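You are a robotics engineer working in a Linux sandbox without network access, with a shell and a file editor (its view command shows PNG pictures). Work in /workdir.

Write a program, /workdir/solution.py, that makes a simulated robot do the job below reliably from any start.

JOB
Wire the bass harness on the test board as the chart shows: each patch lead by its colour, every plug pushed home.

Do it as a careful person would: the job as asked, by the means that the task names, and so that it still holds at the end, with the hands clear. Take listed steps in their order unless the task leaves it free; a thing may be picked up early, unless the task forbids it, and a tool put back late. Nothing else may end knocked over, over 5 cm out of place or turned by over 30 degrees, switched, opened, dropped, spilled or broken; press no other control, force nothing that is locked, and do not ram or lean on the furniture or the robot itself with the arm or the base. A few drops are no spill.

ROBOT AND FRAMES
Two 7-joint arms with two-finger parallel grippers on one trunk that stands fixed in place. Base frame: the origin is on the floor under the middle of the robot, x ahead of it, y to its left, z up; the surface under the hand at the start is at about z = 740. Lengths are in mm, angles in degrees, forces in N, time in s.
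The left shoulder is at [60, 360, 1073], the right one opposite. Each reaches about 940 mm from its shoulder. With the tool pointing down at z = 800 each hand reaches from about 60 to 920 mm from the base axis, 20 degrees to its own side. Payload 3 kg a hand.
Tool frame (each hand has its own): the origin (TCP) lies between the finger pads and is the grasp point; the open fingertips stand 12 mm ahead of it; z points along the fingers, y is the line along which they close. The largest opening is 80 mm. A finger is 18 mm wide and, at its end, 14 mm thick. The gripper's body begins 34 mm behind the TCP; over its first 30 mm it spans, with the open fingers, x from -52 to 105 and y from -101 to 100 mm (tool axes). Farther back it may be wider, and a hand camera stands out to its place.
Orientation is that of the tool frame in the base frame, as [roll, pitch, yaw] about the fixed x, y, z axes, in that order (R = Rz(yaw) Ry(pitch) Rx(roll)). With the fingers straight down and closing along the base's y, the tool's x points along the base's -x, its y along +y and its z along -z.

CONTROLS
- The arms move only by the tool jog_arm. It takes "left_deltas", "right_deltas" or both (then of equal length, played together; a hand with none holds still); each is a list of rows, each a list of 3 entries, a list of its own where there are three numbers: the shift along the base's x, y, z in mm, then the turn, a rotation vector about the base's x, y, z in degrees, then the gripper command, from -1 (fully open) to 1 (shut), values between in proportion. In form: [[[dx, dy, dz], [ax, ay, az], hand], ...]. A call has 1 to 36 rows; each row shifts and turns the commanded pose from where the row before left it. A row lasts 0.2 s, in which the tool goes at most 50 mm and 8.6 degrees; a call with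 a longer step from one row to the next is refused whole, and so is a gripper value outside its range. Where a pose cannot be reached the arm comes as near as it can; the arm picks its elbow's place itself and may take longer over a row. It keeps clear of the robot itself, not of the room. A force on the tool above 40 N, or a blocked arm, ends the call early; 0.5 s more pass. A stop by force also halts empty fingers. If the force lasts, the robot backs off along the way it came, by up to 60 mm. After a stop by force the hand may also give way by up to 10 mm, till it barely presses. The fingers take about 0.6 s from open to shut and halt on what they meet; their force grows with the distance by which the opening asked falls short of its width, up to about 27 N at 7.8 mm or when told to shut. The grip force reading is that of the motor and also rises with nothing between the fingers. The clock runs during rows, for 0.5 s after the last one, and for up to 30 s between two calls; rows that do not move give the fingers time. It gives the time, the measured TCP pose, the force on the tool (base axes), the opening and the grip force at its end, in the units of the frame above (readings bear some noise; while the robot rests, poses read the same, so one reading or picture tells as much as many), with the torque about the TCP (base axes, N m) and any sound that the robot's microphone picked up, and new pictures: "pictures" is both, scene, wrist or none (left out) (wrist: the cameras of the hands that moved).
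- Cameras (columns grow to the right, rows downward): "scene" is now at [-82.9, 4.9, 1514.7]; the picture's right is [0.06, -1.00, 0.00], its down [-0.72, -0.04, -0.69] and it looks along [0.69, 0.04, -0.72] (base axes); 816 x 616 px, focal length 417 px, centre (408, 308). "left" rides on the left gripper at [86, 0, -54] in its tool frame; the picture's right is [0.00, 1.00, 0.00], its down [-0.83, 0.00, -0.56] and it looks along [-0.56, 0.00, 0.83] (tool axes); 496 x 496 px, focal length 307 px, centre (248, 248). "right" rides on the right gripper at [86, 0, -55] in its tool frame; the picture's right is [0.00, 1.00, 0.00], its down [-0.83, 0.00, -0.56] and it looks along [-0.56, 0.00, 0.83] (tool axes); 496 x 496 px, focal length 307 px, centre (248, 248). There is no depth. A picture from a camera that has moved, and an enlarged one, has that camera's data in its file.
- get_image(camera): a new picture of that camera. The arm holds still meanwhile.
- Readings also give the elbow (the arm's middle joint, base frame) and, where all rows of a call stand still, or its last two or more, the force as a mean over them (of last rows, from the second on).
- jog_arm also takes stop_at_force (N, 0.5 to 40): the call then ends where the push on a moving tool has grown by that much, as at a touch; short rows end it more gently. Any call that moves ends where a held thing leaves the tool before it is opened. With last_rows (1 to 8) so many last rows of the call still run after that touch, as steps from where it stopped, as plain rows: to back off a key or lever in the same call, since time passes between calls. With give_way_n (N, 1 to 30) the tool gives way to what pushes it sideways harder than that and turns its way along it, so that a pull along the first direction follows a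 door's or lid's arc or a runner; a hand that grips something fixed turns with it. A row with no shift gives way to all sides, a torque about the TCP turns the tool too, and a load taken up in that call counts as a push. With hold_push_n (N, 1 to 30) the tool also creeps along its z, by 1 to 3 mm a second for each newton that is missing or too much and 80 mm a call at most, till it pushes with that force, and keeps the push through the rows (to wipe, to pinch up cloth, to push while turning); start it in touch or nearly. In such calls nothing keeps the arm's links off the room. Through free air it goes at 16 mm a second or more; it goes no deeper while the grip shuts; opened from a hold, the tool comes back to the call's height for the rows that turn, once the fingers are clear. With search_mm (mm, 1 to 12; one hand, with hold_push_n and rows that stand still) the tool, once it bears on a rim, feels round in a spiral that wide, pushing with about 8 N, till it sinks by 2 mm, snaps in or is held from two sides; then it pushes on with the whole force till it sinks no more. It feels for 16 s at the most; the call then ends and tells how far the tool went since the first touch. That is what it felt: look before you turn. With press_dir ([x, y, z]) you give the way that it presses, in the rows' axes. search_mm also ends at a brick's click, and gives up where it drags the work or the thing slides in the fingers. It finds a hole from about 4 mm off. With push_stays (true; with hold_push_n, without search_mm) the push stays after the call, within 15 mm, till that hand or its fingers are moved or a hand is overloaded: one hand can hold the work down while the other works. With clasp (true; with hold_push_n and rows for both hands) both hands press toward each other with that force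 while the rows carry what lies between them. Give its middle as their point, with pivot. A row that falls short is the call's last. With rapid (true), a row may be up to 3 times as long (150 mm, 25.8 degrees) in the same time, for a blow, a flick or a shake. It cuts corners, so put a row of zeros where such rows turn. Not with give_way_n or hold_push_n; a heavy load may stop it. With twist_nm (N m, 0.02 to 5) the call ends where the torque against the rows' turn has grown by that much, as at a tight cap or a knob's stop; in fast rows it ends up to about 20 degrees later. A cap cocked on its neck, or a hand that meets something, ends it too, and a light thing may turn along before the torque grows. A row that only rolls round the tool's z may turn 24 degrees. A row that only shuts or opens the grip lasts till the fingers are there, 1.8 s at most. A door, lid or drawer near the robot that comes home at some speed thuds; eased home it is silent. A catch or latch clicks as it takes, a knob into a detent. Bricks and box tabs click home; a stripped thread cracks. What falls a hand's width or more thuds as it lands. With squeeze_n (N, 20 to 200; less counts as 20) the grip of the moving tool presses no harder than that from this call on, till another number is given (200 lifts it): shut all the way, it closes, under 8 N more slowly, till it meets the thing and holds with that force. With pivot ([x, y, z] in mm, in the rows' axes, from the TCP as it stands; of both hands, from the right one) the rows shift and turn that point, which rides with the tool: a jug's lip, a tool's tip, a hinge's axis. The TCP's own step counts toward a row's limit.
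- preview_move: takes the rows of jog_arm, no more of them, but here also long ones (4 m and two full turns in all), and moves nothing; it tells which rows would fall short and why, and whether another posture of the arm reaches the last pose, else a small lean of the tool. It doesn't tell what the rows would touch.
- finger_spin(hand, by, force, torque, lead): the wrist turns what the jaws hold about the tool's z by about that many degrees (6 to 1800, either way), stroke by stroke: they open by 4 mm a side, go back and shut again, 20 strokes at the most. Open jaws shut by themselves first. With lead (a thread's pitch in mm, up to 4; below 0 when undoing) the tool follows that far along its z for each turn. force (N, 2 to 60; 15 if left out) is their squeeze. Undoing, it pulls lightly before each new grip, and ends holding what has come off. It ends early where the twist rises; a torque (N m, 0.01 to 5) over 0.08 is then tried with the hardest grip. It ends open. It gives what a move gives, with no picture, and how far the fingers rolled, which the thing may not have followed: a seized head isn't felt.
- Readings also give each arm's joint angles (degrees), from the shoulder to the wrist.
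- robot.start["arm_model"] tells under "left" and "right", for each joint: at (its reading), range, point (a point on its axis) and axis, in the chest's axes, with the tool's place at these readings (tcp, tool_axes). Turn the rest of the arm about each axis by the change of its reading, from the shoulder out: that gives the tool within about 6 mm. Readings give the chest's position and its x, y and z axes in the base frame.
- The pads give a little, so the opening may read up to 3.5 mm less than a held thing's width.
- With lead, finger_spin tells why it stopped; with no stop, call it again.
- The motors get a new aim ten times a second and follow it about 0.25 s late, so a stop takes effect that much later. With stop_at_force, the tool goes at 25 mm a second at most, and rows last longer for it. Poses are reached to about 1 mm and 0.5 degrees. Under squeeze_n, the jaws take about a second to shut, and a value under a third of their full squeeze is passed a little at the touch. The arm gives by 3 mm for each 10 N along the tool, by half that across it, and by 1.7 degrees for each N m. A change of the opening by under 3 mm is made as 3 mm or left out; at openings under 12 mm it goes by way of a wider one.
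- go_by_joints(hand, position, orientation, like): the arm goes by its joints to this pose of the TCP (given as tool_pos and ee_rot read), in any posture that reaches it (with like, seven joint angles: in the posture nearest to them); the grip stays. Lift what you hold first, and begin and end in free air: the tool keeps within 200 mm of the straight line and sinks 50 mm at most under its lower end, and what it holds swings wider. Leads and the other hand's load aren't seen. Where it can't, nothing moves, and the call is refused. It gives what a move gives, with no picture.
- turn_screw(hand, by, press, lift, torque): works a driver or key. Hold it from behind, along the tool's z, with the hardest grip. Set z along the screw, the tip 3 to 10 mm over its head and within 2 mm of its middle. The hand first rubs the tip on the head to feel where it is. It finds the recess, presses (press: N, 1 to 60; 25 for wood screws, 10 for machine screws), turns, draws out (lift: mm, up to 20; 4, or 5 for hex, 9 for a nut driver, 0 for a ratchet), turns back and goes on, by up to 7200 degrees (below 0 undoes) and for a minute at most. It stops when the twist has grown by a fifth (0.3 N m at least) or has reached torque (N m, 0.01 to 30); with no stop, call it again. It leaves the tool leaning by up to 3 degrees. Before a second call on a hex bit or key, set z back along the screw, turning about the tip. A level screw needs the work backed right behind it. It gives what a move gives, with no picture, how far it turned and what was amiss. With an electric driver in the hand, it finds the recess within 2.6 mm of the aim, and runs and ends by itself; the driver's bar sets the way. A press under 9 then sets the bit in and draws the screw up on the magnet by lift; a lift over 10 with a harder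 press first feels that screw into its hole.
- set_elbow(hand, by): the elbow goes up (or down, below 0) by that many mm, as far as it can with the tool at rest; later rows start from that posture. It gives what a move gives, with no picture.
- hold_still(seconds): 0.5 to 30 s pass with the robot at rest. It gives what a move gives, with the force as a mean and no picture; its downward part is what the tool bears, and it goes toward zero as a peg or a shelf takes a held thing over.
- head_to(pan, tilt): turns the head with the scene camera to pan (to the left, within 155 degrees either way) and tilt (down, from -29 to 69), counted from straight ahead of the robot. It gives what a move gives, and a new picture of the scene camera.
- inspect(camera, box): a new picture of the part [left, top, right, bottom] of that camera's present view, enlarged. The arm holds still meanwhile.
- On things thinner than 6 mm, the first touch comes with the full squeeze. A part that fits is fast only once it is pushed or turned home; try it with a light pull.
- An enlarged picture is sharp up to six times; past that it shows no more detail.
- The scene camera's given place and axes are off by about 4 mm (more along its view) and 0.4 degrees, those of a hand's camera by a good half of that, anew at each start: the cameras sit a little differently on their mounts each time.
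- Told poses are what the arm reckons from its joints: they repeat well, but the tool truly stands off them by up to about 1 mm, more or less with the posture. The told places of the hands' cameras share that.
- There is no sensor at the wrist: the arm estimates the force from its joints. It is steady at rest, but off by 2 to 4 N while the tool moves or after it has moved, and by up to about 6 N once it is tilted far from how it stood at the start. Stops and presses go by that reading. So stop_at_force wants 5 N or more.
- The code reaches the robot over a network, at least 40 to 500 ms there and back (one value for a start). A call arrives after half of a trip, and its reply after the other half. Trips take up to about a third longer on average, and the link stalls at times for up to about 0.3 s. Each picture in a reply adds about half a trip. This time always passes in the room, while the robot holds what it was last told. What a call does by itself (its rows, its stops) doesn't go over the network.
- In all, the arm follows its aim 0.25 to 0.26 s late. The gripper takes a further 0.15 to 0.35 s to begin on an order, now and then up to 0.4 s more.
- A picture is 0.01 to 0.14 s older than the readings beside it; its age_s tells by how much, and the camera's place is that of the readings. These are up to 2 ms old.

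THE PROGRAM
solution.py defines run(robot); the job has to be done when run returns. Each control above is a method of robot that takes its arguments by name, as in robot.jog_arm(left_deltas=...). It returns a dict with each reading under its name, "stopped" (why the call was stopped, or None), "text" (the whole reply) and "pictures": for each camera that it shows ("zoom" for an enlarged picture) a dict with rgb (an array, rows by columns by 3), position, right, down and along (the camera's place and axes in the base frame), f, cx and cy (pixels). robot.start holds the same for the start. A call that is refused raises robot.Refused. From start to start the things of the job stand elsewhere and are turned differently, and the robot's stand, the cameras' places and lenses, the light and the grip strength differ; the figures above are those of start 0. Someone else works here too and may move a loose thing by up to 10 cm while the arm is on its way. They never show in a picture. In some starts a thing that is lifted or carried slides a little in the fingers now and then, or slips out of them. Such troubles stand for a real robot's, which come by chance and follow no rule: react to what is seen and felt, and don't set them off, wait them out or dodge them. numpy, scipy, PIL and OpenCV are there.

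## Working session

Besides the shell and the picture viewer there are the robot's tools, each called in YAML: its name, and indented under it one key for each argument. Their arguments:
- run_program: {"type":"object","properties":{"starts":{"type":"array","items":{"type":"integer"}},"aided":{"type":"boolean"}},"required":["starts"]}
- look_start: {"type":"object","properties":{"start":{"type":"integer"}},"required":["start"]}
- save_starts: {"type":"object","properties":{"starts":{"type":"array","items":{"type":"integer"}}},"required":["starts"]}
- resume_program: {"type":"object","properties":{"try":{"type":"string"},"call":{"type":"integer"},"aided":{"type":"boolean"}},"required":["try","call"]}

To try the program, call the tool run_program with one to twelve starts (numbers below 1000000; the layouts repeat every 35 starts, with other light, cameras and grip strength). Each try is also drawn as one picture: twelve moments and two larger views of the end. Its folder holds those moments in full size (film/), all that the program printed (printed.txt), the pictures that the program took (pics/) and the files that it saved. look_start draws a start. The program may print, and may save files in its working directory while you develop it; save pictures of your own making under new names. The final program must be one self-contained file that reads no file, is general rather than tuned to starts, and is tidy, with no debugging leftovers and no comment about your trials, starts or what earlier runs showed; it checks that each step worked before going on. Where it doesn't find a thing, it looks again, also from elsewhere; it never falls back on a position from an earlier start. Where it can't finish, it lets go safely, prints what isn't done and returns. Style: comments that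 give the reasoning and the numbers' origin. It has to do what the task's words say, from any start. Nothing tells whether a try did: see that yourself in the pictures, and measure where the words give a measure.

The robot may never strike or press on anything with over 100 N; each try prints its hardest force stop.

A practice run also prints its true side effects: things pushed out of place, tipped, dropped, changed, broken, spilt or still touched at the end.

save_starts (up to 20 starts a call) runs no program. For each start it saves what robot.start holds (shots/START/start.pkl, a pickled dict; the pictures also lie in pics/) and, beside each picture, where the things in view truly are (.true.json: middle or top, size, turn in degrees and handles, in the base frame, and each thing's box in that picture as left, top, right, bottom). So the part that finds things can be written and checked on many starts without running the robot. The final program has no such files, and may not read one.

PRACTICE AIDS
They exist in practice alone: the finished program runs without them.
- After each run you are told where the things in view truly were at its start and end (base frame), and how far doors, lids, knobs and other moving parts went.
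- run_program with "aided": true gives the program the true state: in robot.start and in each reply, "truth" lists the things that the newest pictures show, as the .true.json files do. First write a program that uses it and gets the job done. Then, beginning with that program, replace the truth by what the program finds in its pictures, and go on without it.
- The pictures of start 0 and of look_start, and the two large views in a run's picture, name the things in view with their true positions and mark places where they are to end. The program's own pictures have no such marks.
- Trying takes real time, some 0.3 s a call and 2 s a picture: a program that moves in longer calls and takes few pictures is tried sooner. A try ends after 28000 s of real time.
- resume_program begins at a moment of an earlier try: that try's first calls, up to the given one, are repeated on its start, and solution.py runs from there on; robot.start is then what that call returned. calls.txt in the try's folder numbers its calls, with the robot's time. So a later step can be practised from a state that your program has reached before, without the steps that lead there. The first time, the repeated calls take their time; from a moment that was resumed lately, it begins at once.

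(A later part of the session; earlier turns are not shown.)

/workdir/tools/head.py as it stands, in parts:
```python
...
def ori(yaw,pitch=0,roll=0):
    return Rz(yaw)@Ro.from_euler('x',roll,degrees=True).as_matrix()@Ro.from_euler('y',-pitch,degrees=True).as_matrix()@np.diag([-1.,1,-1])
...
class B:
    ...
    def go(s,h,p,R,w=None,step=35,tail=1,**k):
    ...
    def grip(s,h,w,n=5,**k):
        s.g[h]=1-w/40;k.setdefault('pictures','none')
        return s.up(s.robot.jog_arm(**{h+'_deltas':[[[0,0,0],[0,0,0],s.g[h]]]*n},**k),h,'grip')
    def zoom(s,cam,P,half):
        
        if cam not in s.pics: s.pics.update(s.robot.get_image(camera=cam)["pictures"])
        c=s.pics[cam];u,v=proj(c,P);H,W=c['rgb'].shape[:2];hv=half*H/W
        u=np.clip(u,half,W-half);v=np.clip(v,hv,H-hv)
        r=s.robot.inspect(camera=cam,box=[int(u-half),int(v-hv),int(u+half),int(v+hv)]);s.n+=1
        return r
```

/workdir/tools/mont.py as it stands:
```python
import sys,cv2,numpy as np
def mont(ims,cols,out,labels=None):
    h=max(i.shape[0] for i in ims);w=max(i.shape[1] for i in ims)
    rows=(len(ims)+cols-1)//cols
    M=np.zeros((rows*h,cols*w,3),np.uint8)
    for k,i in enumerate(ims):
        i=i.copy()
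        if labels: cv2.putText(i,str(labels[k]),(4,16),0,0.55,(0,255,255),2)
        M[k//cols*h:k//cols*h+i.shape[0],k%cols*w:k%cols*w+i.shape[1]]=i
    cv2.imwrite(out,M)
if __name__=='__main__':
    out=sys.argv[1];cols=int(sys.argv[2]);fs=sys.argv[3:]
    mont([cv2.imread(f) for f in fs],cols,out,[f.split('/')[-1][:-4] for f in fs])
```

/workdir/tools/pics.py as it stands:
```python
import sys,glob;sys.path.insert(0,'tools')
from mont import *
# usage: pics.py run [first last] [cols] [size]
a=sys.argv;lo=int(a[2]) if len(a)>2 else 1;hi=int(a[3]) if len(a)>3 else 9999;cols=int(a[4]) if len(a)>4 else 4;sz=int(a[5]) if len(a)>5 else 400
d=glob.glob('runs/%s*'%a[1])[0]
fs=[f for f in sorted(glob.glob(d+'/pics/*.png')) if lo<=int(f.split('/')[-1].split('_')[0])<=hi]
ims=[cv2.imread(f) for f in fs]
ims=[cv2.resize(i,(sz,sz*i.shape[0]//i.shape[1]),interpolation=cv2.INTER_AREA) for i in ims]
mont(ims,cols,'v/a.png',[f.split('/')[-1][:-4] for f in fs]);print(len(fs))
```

View /workdir/v/top0.png

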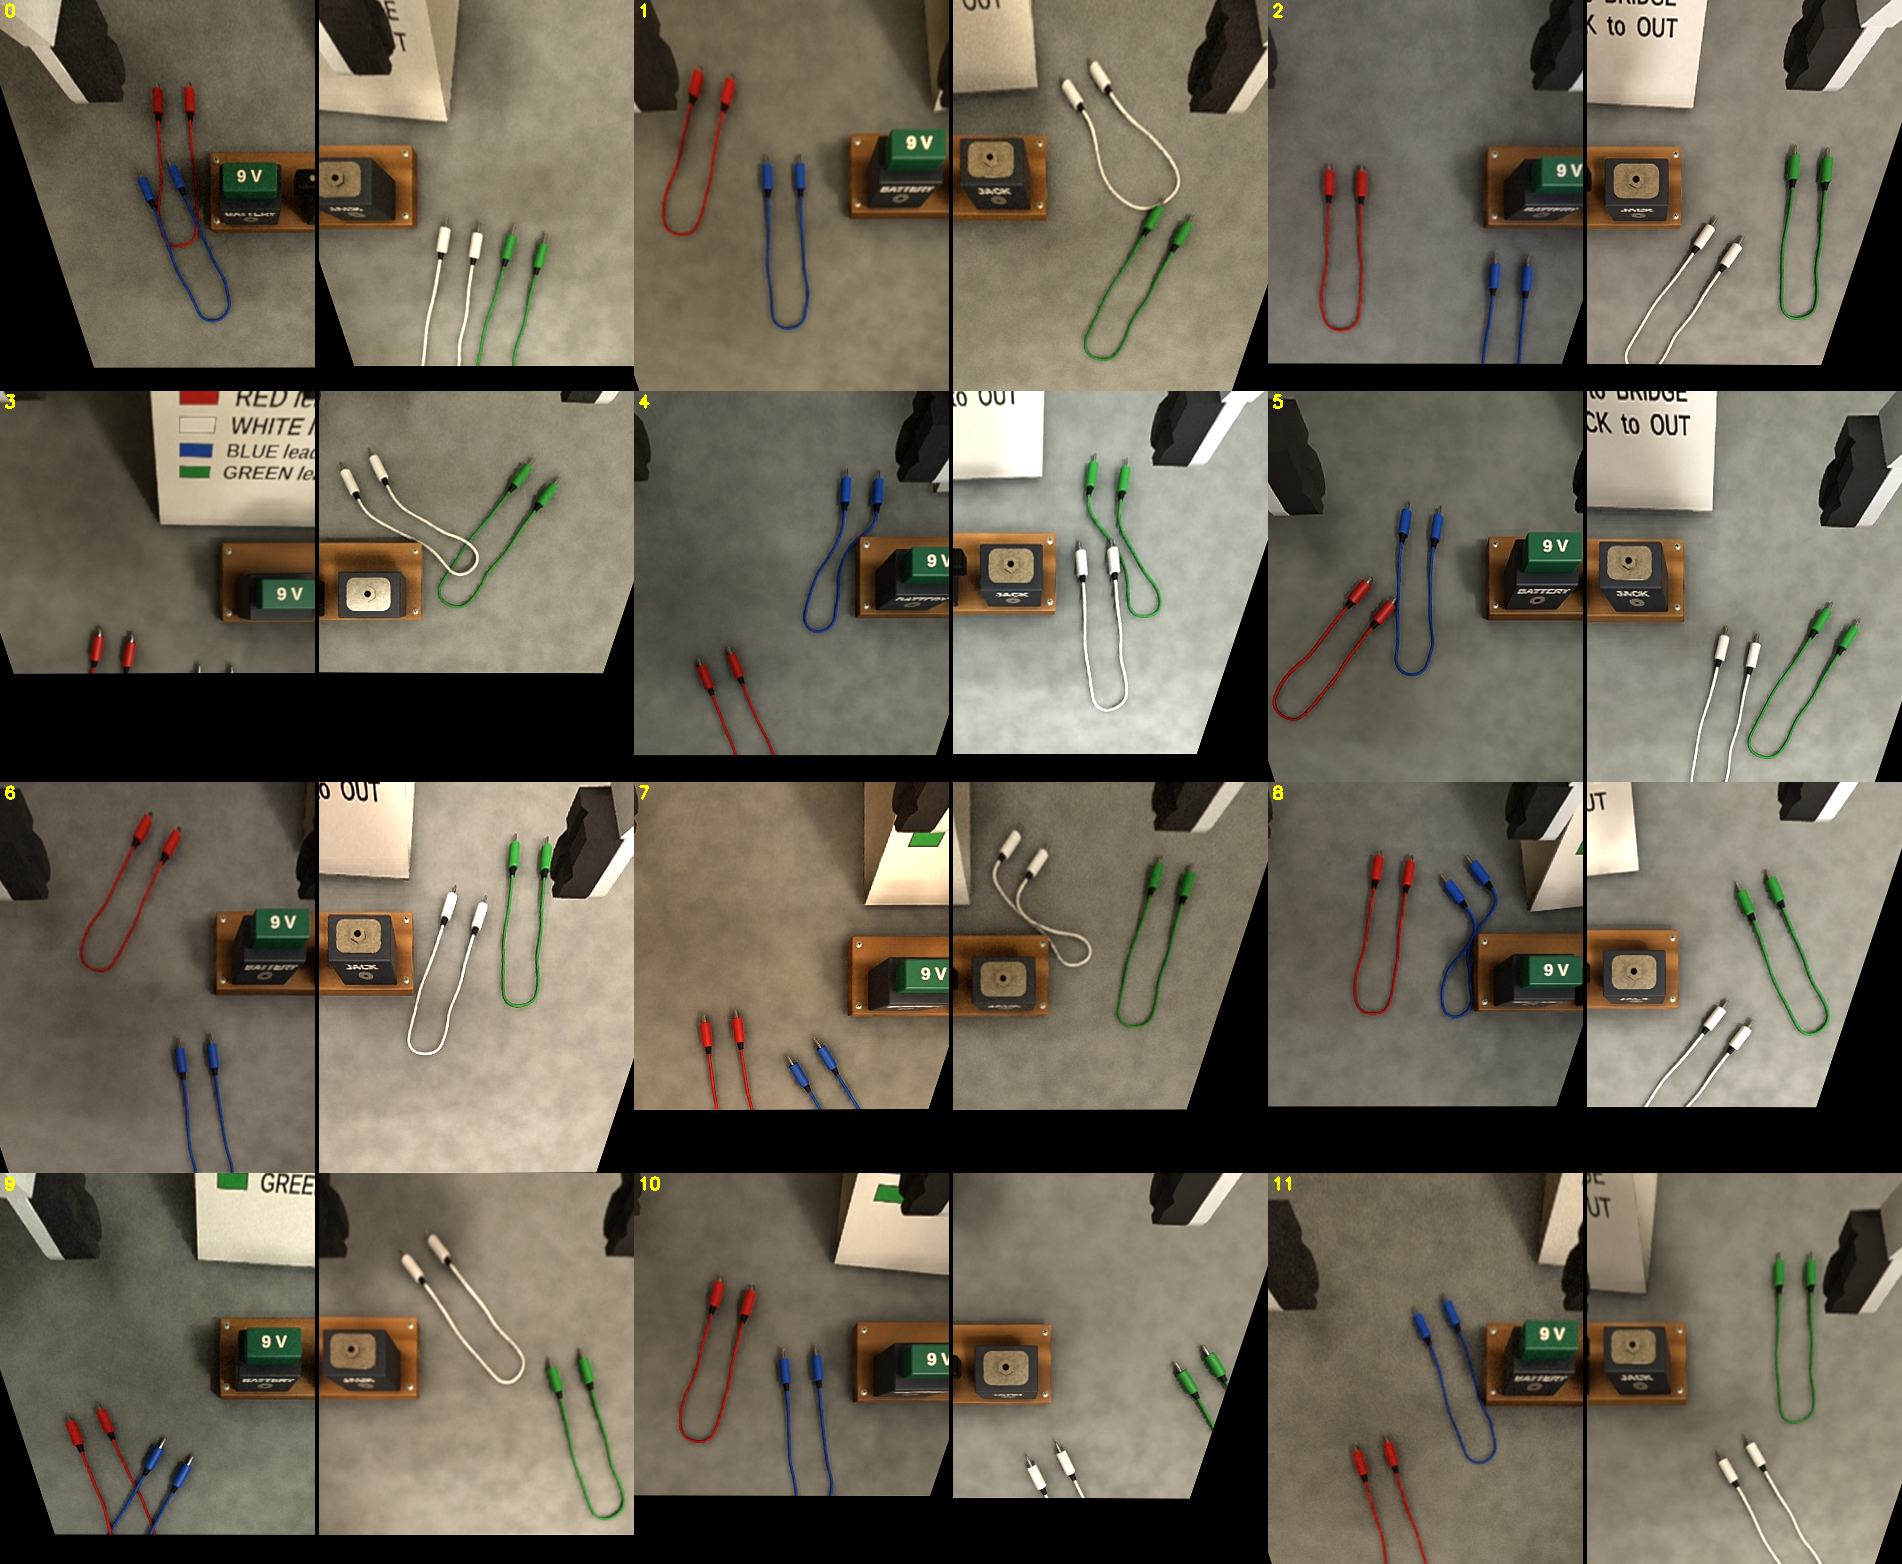

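View /workdir/v/top1.png

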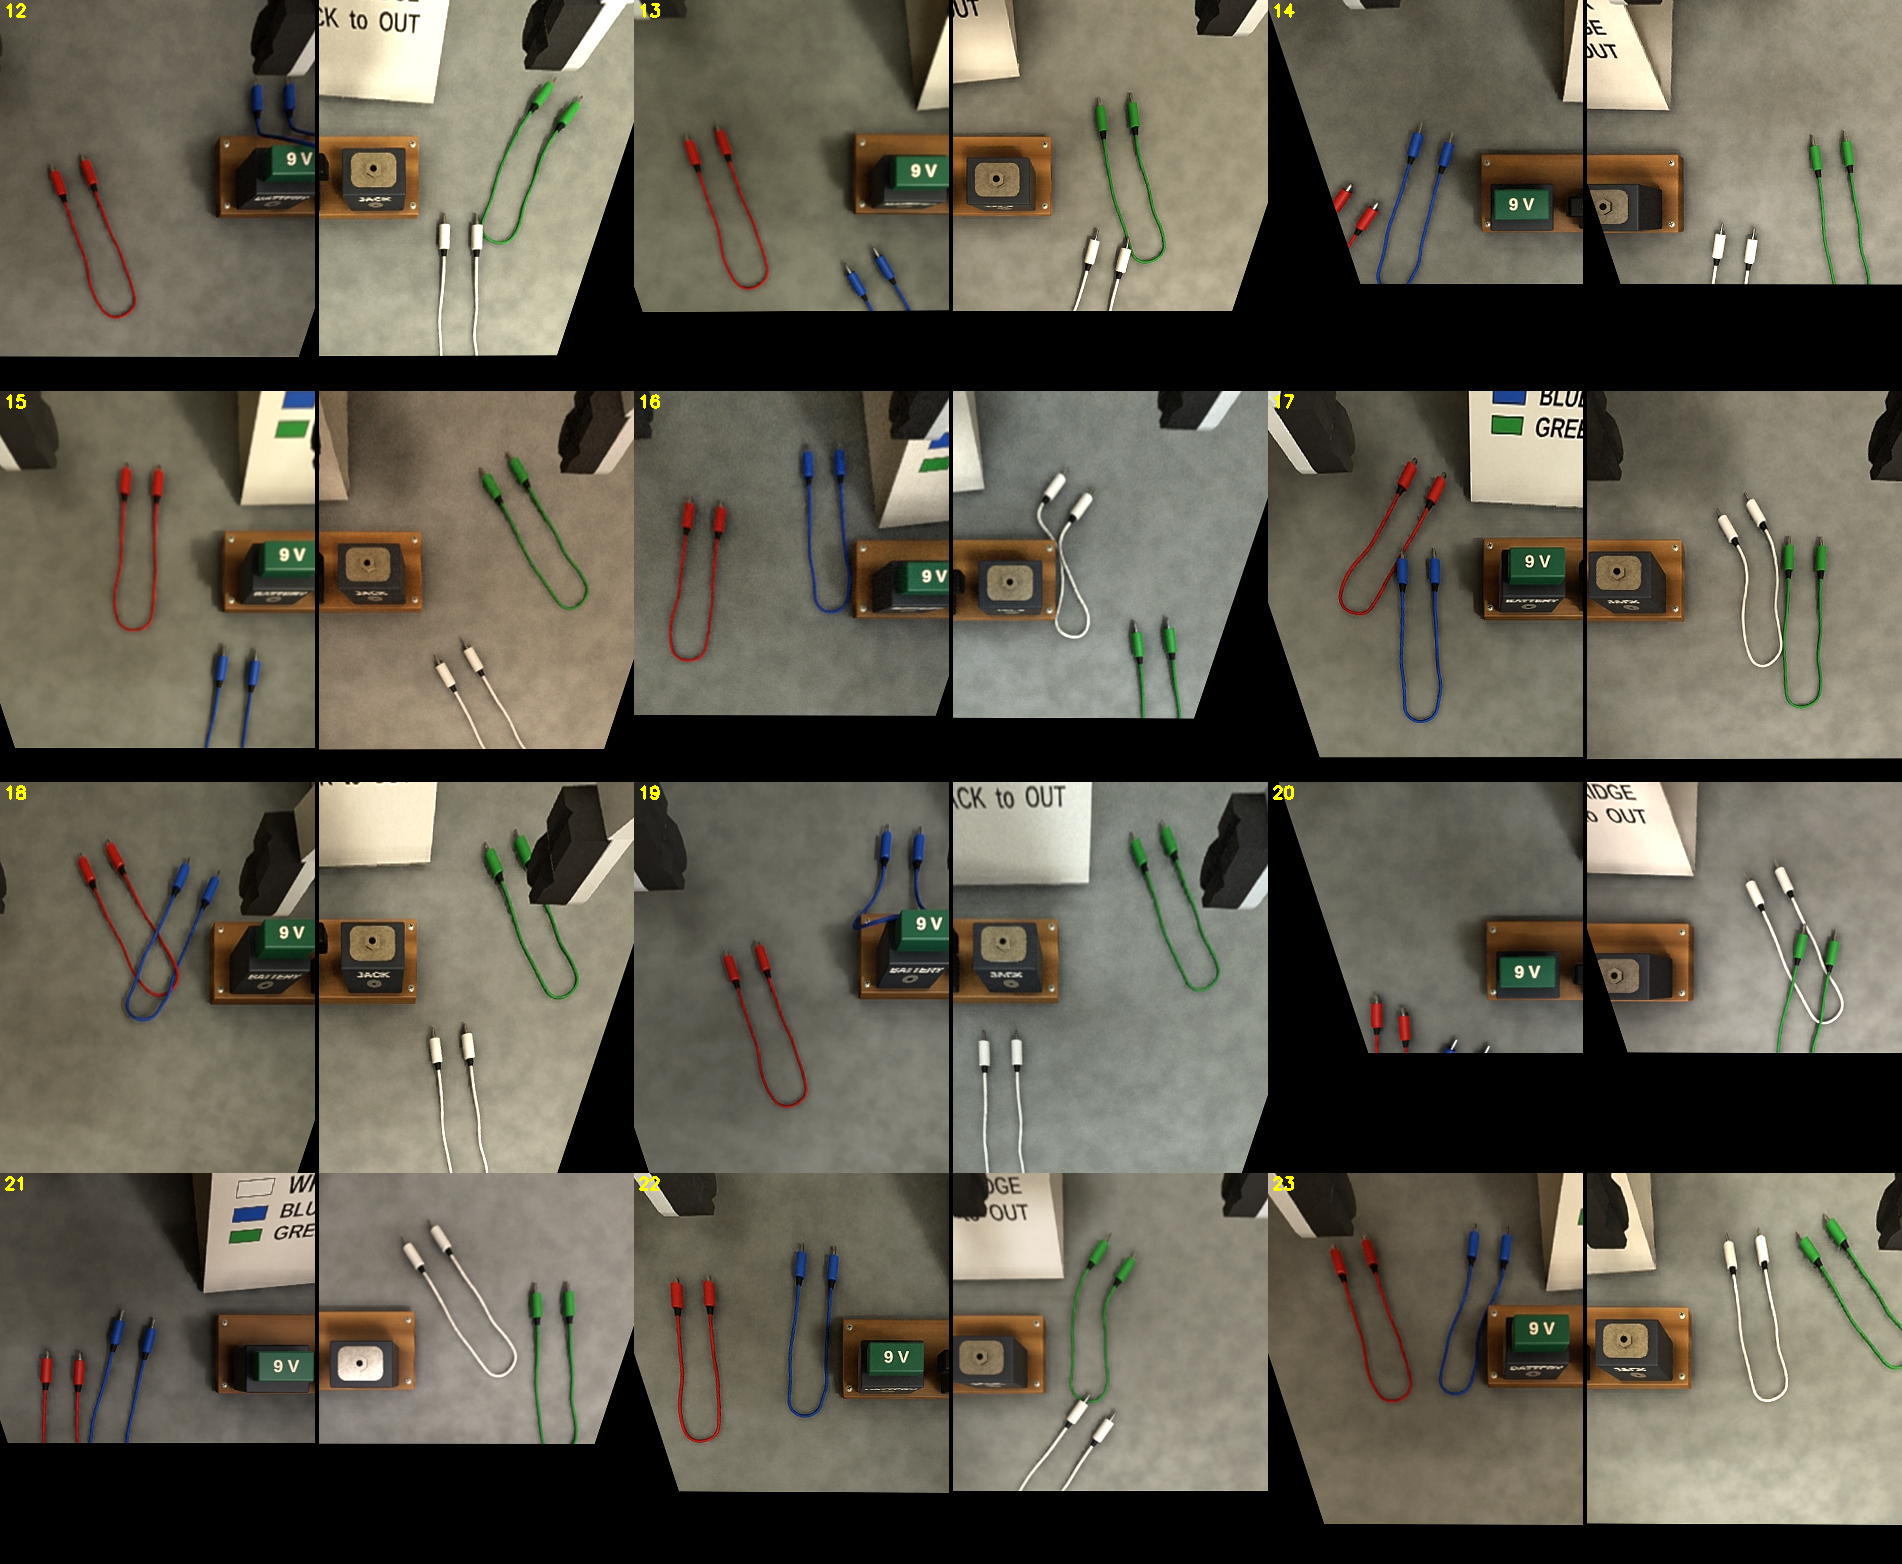

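View /workdir/v/top2.png

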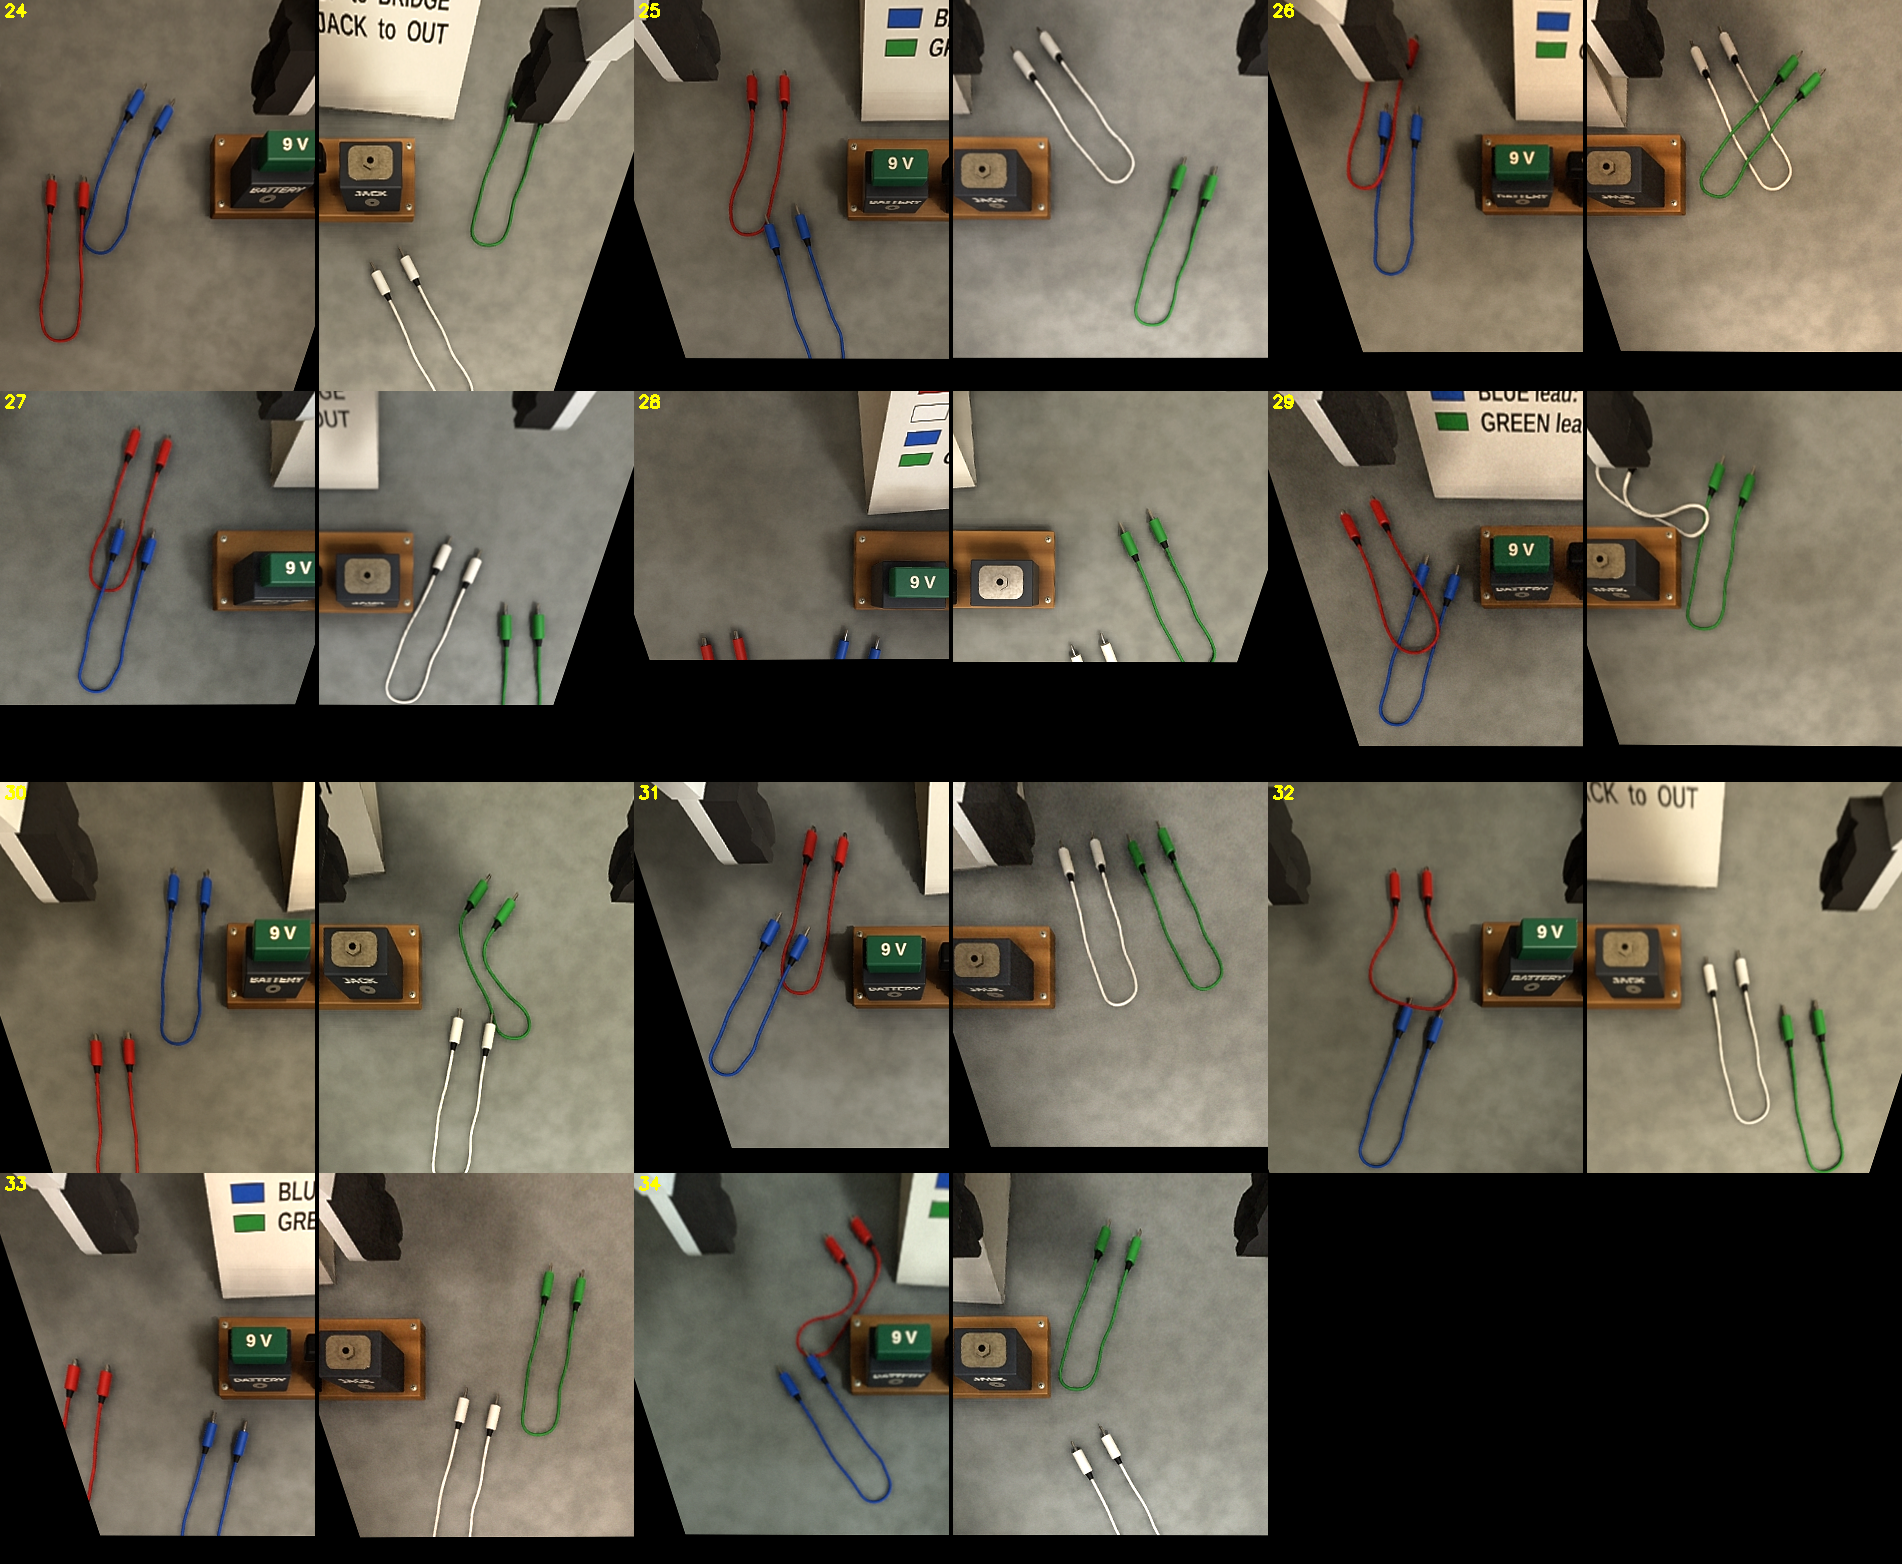

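```bash
cd /workdir
cat tools/head.py > solution.py; cat >> solution.py <<'E'
def run(robot):
    b=B(robot);h='right'
    b.go('left',[400,500,1060],ori(0,0))
    C=np.array([501,-251,752.])
    b.go(h,C+[0,0,150],ori(0),w=24,pictures='wrist')
    R=ori(-100)
    b.go(h,C+[0,0,60],R,pictures='wrist')
    b.go(h,C+[0,0,8],R,pictures='wrist')
    b.go(h,C+[0,0,-4],R,stop_at_force=6,step=2)
    b.go(h,b.P[h]+[0,0,.3],R)
    b.grip(h,0,pictures='wrist')
    b.go(h,C+[40,0,100],R,step=15);b.zoom('scene',[560,-250,800],90)
    b.go(h,C+[110,0,180],R,step=15);b.zoom('scene',[560,-250,800],90)
    b.go(h,C+[130,0,230],R,step=15,pictures='wrist');b.zoom('scene',[560,-250,800],90)
    R=ori(-90)
    b.go(h,[590,0,982],R,step=20);b.zoom('scene',[560,0,800],90);b.zoom('scene',[560,0,800],90)
    for x,z in ((585,950),(560,915),(520,875),(470,820),(440,765)):
        b.go(h,[x,0,z],R,step=12);b.zoom('scene',[560,0,800],90)
    b.grip(h,24)
    b.go(h,[440,0,900],R)
    b.go(h,[400,-500,1060],ori(0));b.zoom('scene',[560,0,800],90)
E
```

```text
(no output)
```

run_program:
  starts: [0]
  aided: true

```text
start 0: the program ran to its end; ended at 46 s after 30 calls; force stops 0; side effects: none; picture: runs/015_start0/film.png
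truly, at the start (base frame, mm): red patch lead middle [743.0, 343.0, 743.0]; red plug middle [844.0, 365.0, 746.0], turned -88.0 degrees; red plug middle [845.0, 327.0, 746.0], turned -88.0 degrees; white patch lead middle [571.0, -262.0, 743.0]; white plug middle [677.0, -262.0, 746.0], turned -100.0 degrees; white plug middle [671.0, -299.0, 746.0], turned -100.0 degrees; blue patch lead middle [652.0, 321.0, 744.0]; blue plug middle [741.0, 379.0, 746.0], turned -68.0 degrees; blue plug middle [756.0, 344.0, 746.0], turned -66.0 degrees; green patch lead middle [563.0, -329.0, 743.0]; green plug middle [669.0, -338.0, 746.0], turned -105.0 degrees; green plug middle [659.0, -375.0, 746.0], turned -105.0 degrees
truly, at the end (base frame, mm): red patch lead middle [743.0, 343.0, 743.0]; red plug middle [844.0, 365.0, 746.0], turned -88.0 degrees; red plug middle [845.0, 327.0, 746.0], turned -88.0 degrees; white patch lead middle [507.0, 2.0, 743.0]; white plug middle [612.0, 37.0, 746.0], turned -88.0 degrees; white plug middle [610.0, -32.0, 746.0], turned -89.0 degrees; blue patch lead middle [652.0, 321.0, 744.0]; blue plug middle [741.0, 379.0, 746.0], turned -68.0 degrees; blue plug middle [756.0, 344.0, 746.0], turned -66.0 degrees; green patch lead middle [563.0, -329.0, 743.0]; green plug middle [669.0, -338.0, 746.0], turned -105.0 degrees; green plug middle [659.0, -375.0, 746.0], turned -105.0 degrees
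1  left [ 399.5  499.9 1059.5] [ 180.    0. -180.] F [ 1.  -0.2 -2.7] w 80.0 0.0 []
2  right [ 501.  -251.5  901.9] [-179.9   -0.2 -179.8] F [ 0.4  0.7 -0.9] w 23.7 0.1 []
3  right [ 501.4 -251.9  811.7] [-180.     0.1   79.7] F [ 0.4 -1.2 -1.5] w 23.7 0.1 []
4  right [ 500.8 -251.3  759.8] [-180.     0.1   79.8] F [-0.2 -0.4 -0.8] w 23.7 0.2 []
5  right [ 501.3 -251.5  752.3] [-180.     0.1   79.8] F [ 0.6  0.  -0.8] w 23.7 0.0 ['stopped in row 7 (right hand): the force on the tool changed by as much as was asked; the commanded pose now l']
6  right [ 501.2 -251.5  752.2] [-180.     0.1   79.8] F [ 0.4  0.1 -0.7] w 23.7 0.1 []
7 grip right [ 501.3 -251.5  752.2] [180.    0.1  80.3] F [ 0.4 -0.2 -0.5] w 2.0 27.2 []
8  right [ 541.1 -250.4  851.5] [180.    0.1  80.3] F [ 0.  -1.4 -0.2] w 2.0 27.5 []
10  right [ 611.3 -251.   930.9] [180.    0.1  80.3] F [ 0.4 -1.2 -0.9] w 2.0 26.7 []
12  right [ 631.4 -250.5  981.8] [180.    0.1  80.3] F [ 2.2  0.4 -1.5] w 2.0 26.8 []
14  right [589.8   0.9 981.2] [-180.     0.    90.2] F [-0.7 -0.2 -1. ] w 2.0 26.8 []
17  right [584.4   0.3 949.4] [-180.     0.    90.2] F [ 0.1 -1.8 -1.3] w 2.0 27.0 []
19  right [560.4   0.2 914.6] [-180.     0.    90.2] F [ 2.2  0.7 -0.2] w 2.0 26.9 []
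21  right [520.    0.1 874.1] [-180.     0.    90.2] F [ 0.5 -0.9 -0.6] w 2.0 27.0 []
23  right [469.9  -0.3 819.3] [-180.     0.1   90.2] F [ 1.3  0.4 -0.4] w 2.0 26.9 []
25  right [440.2  -0.3 763.4] [179.9   0.1  90.2] F [ 0.5 -0.4 -1.6] w 2.0 26.8 []
27 grip right [440.2  -0.3 763.5] [-180.     0.1   90.2] F [ 0.5 -0.4 -1.4] w 24.1 0.0 []
28  right [440.5   0.3 898.3] [179.9   0.   90.2] F [ 0.7 -1.5 -0.8] w 24.1 0.2 []
29  right [ 400.6 -499.  1058.5] [179.9  -0.2 179.9] F [ 0.1 -1.3  0.3] w 24.1 0.1 []
```

```bash
cd /workdir; python3 tools/pics.py 015 1 999 5 380
```

```text
16
```

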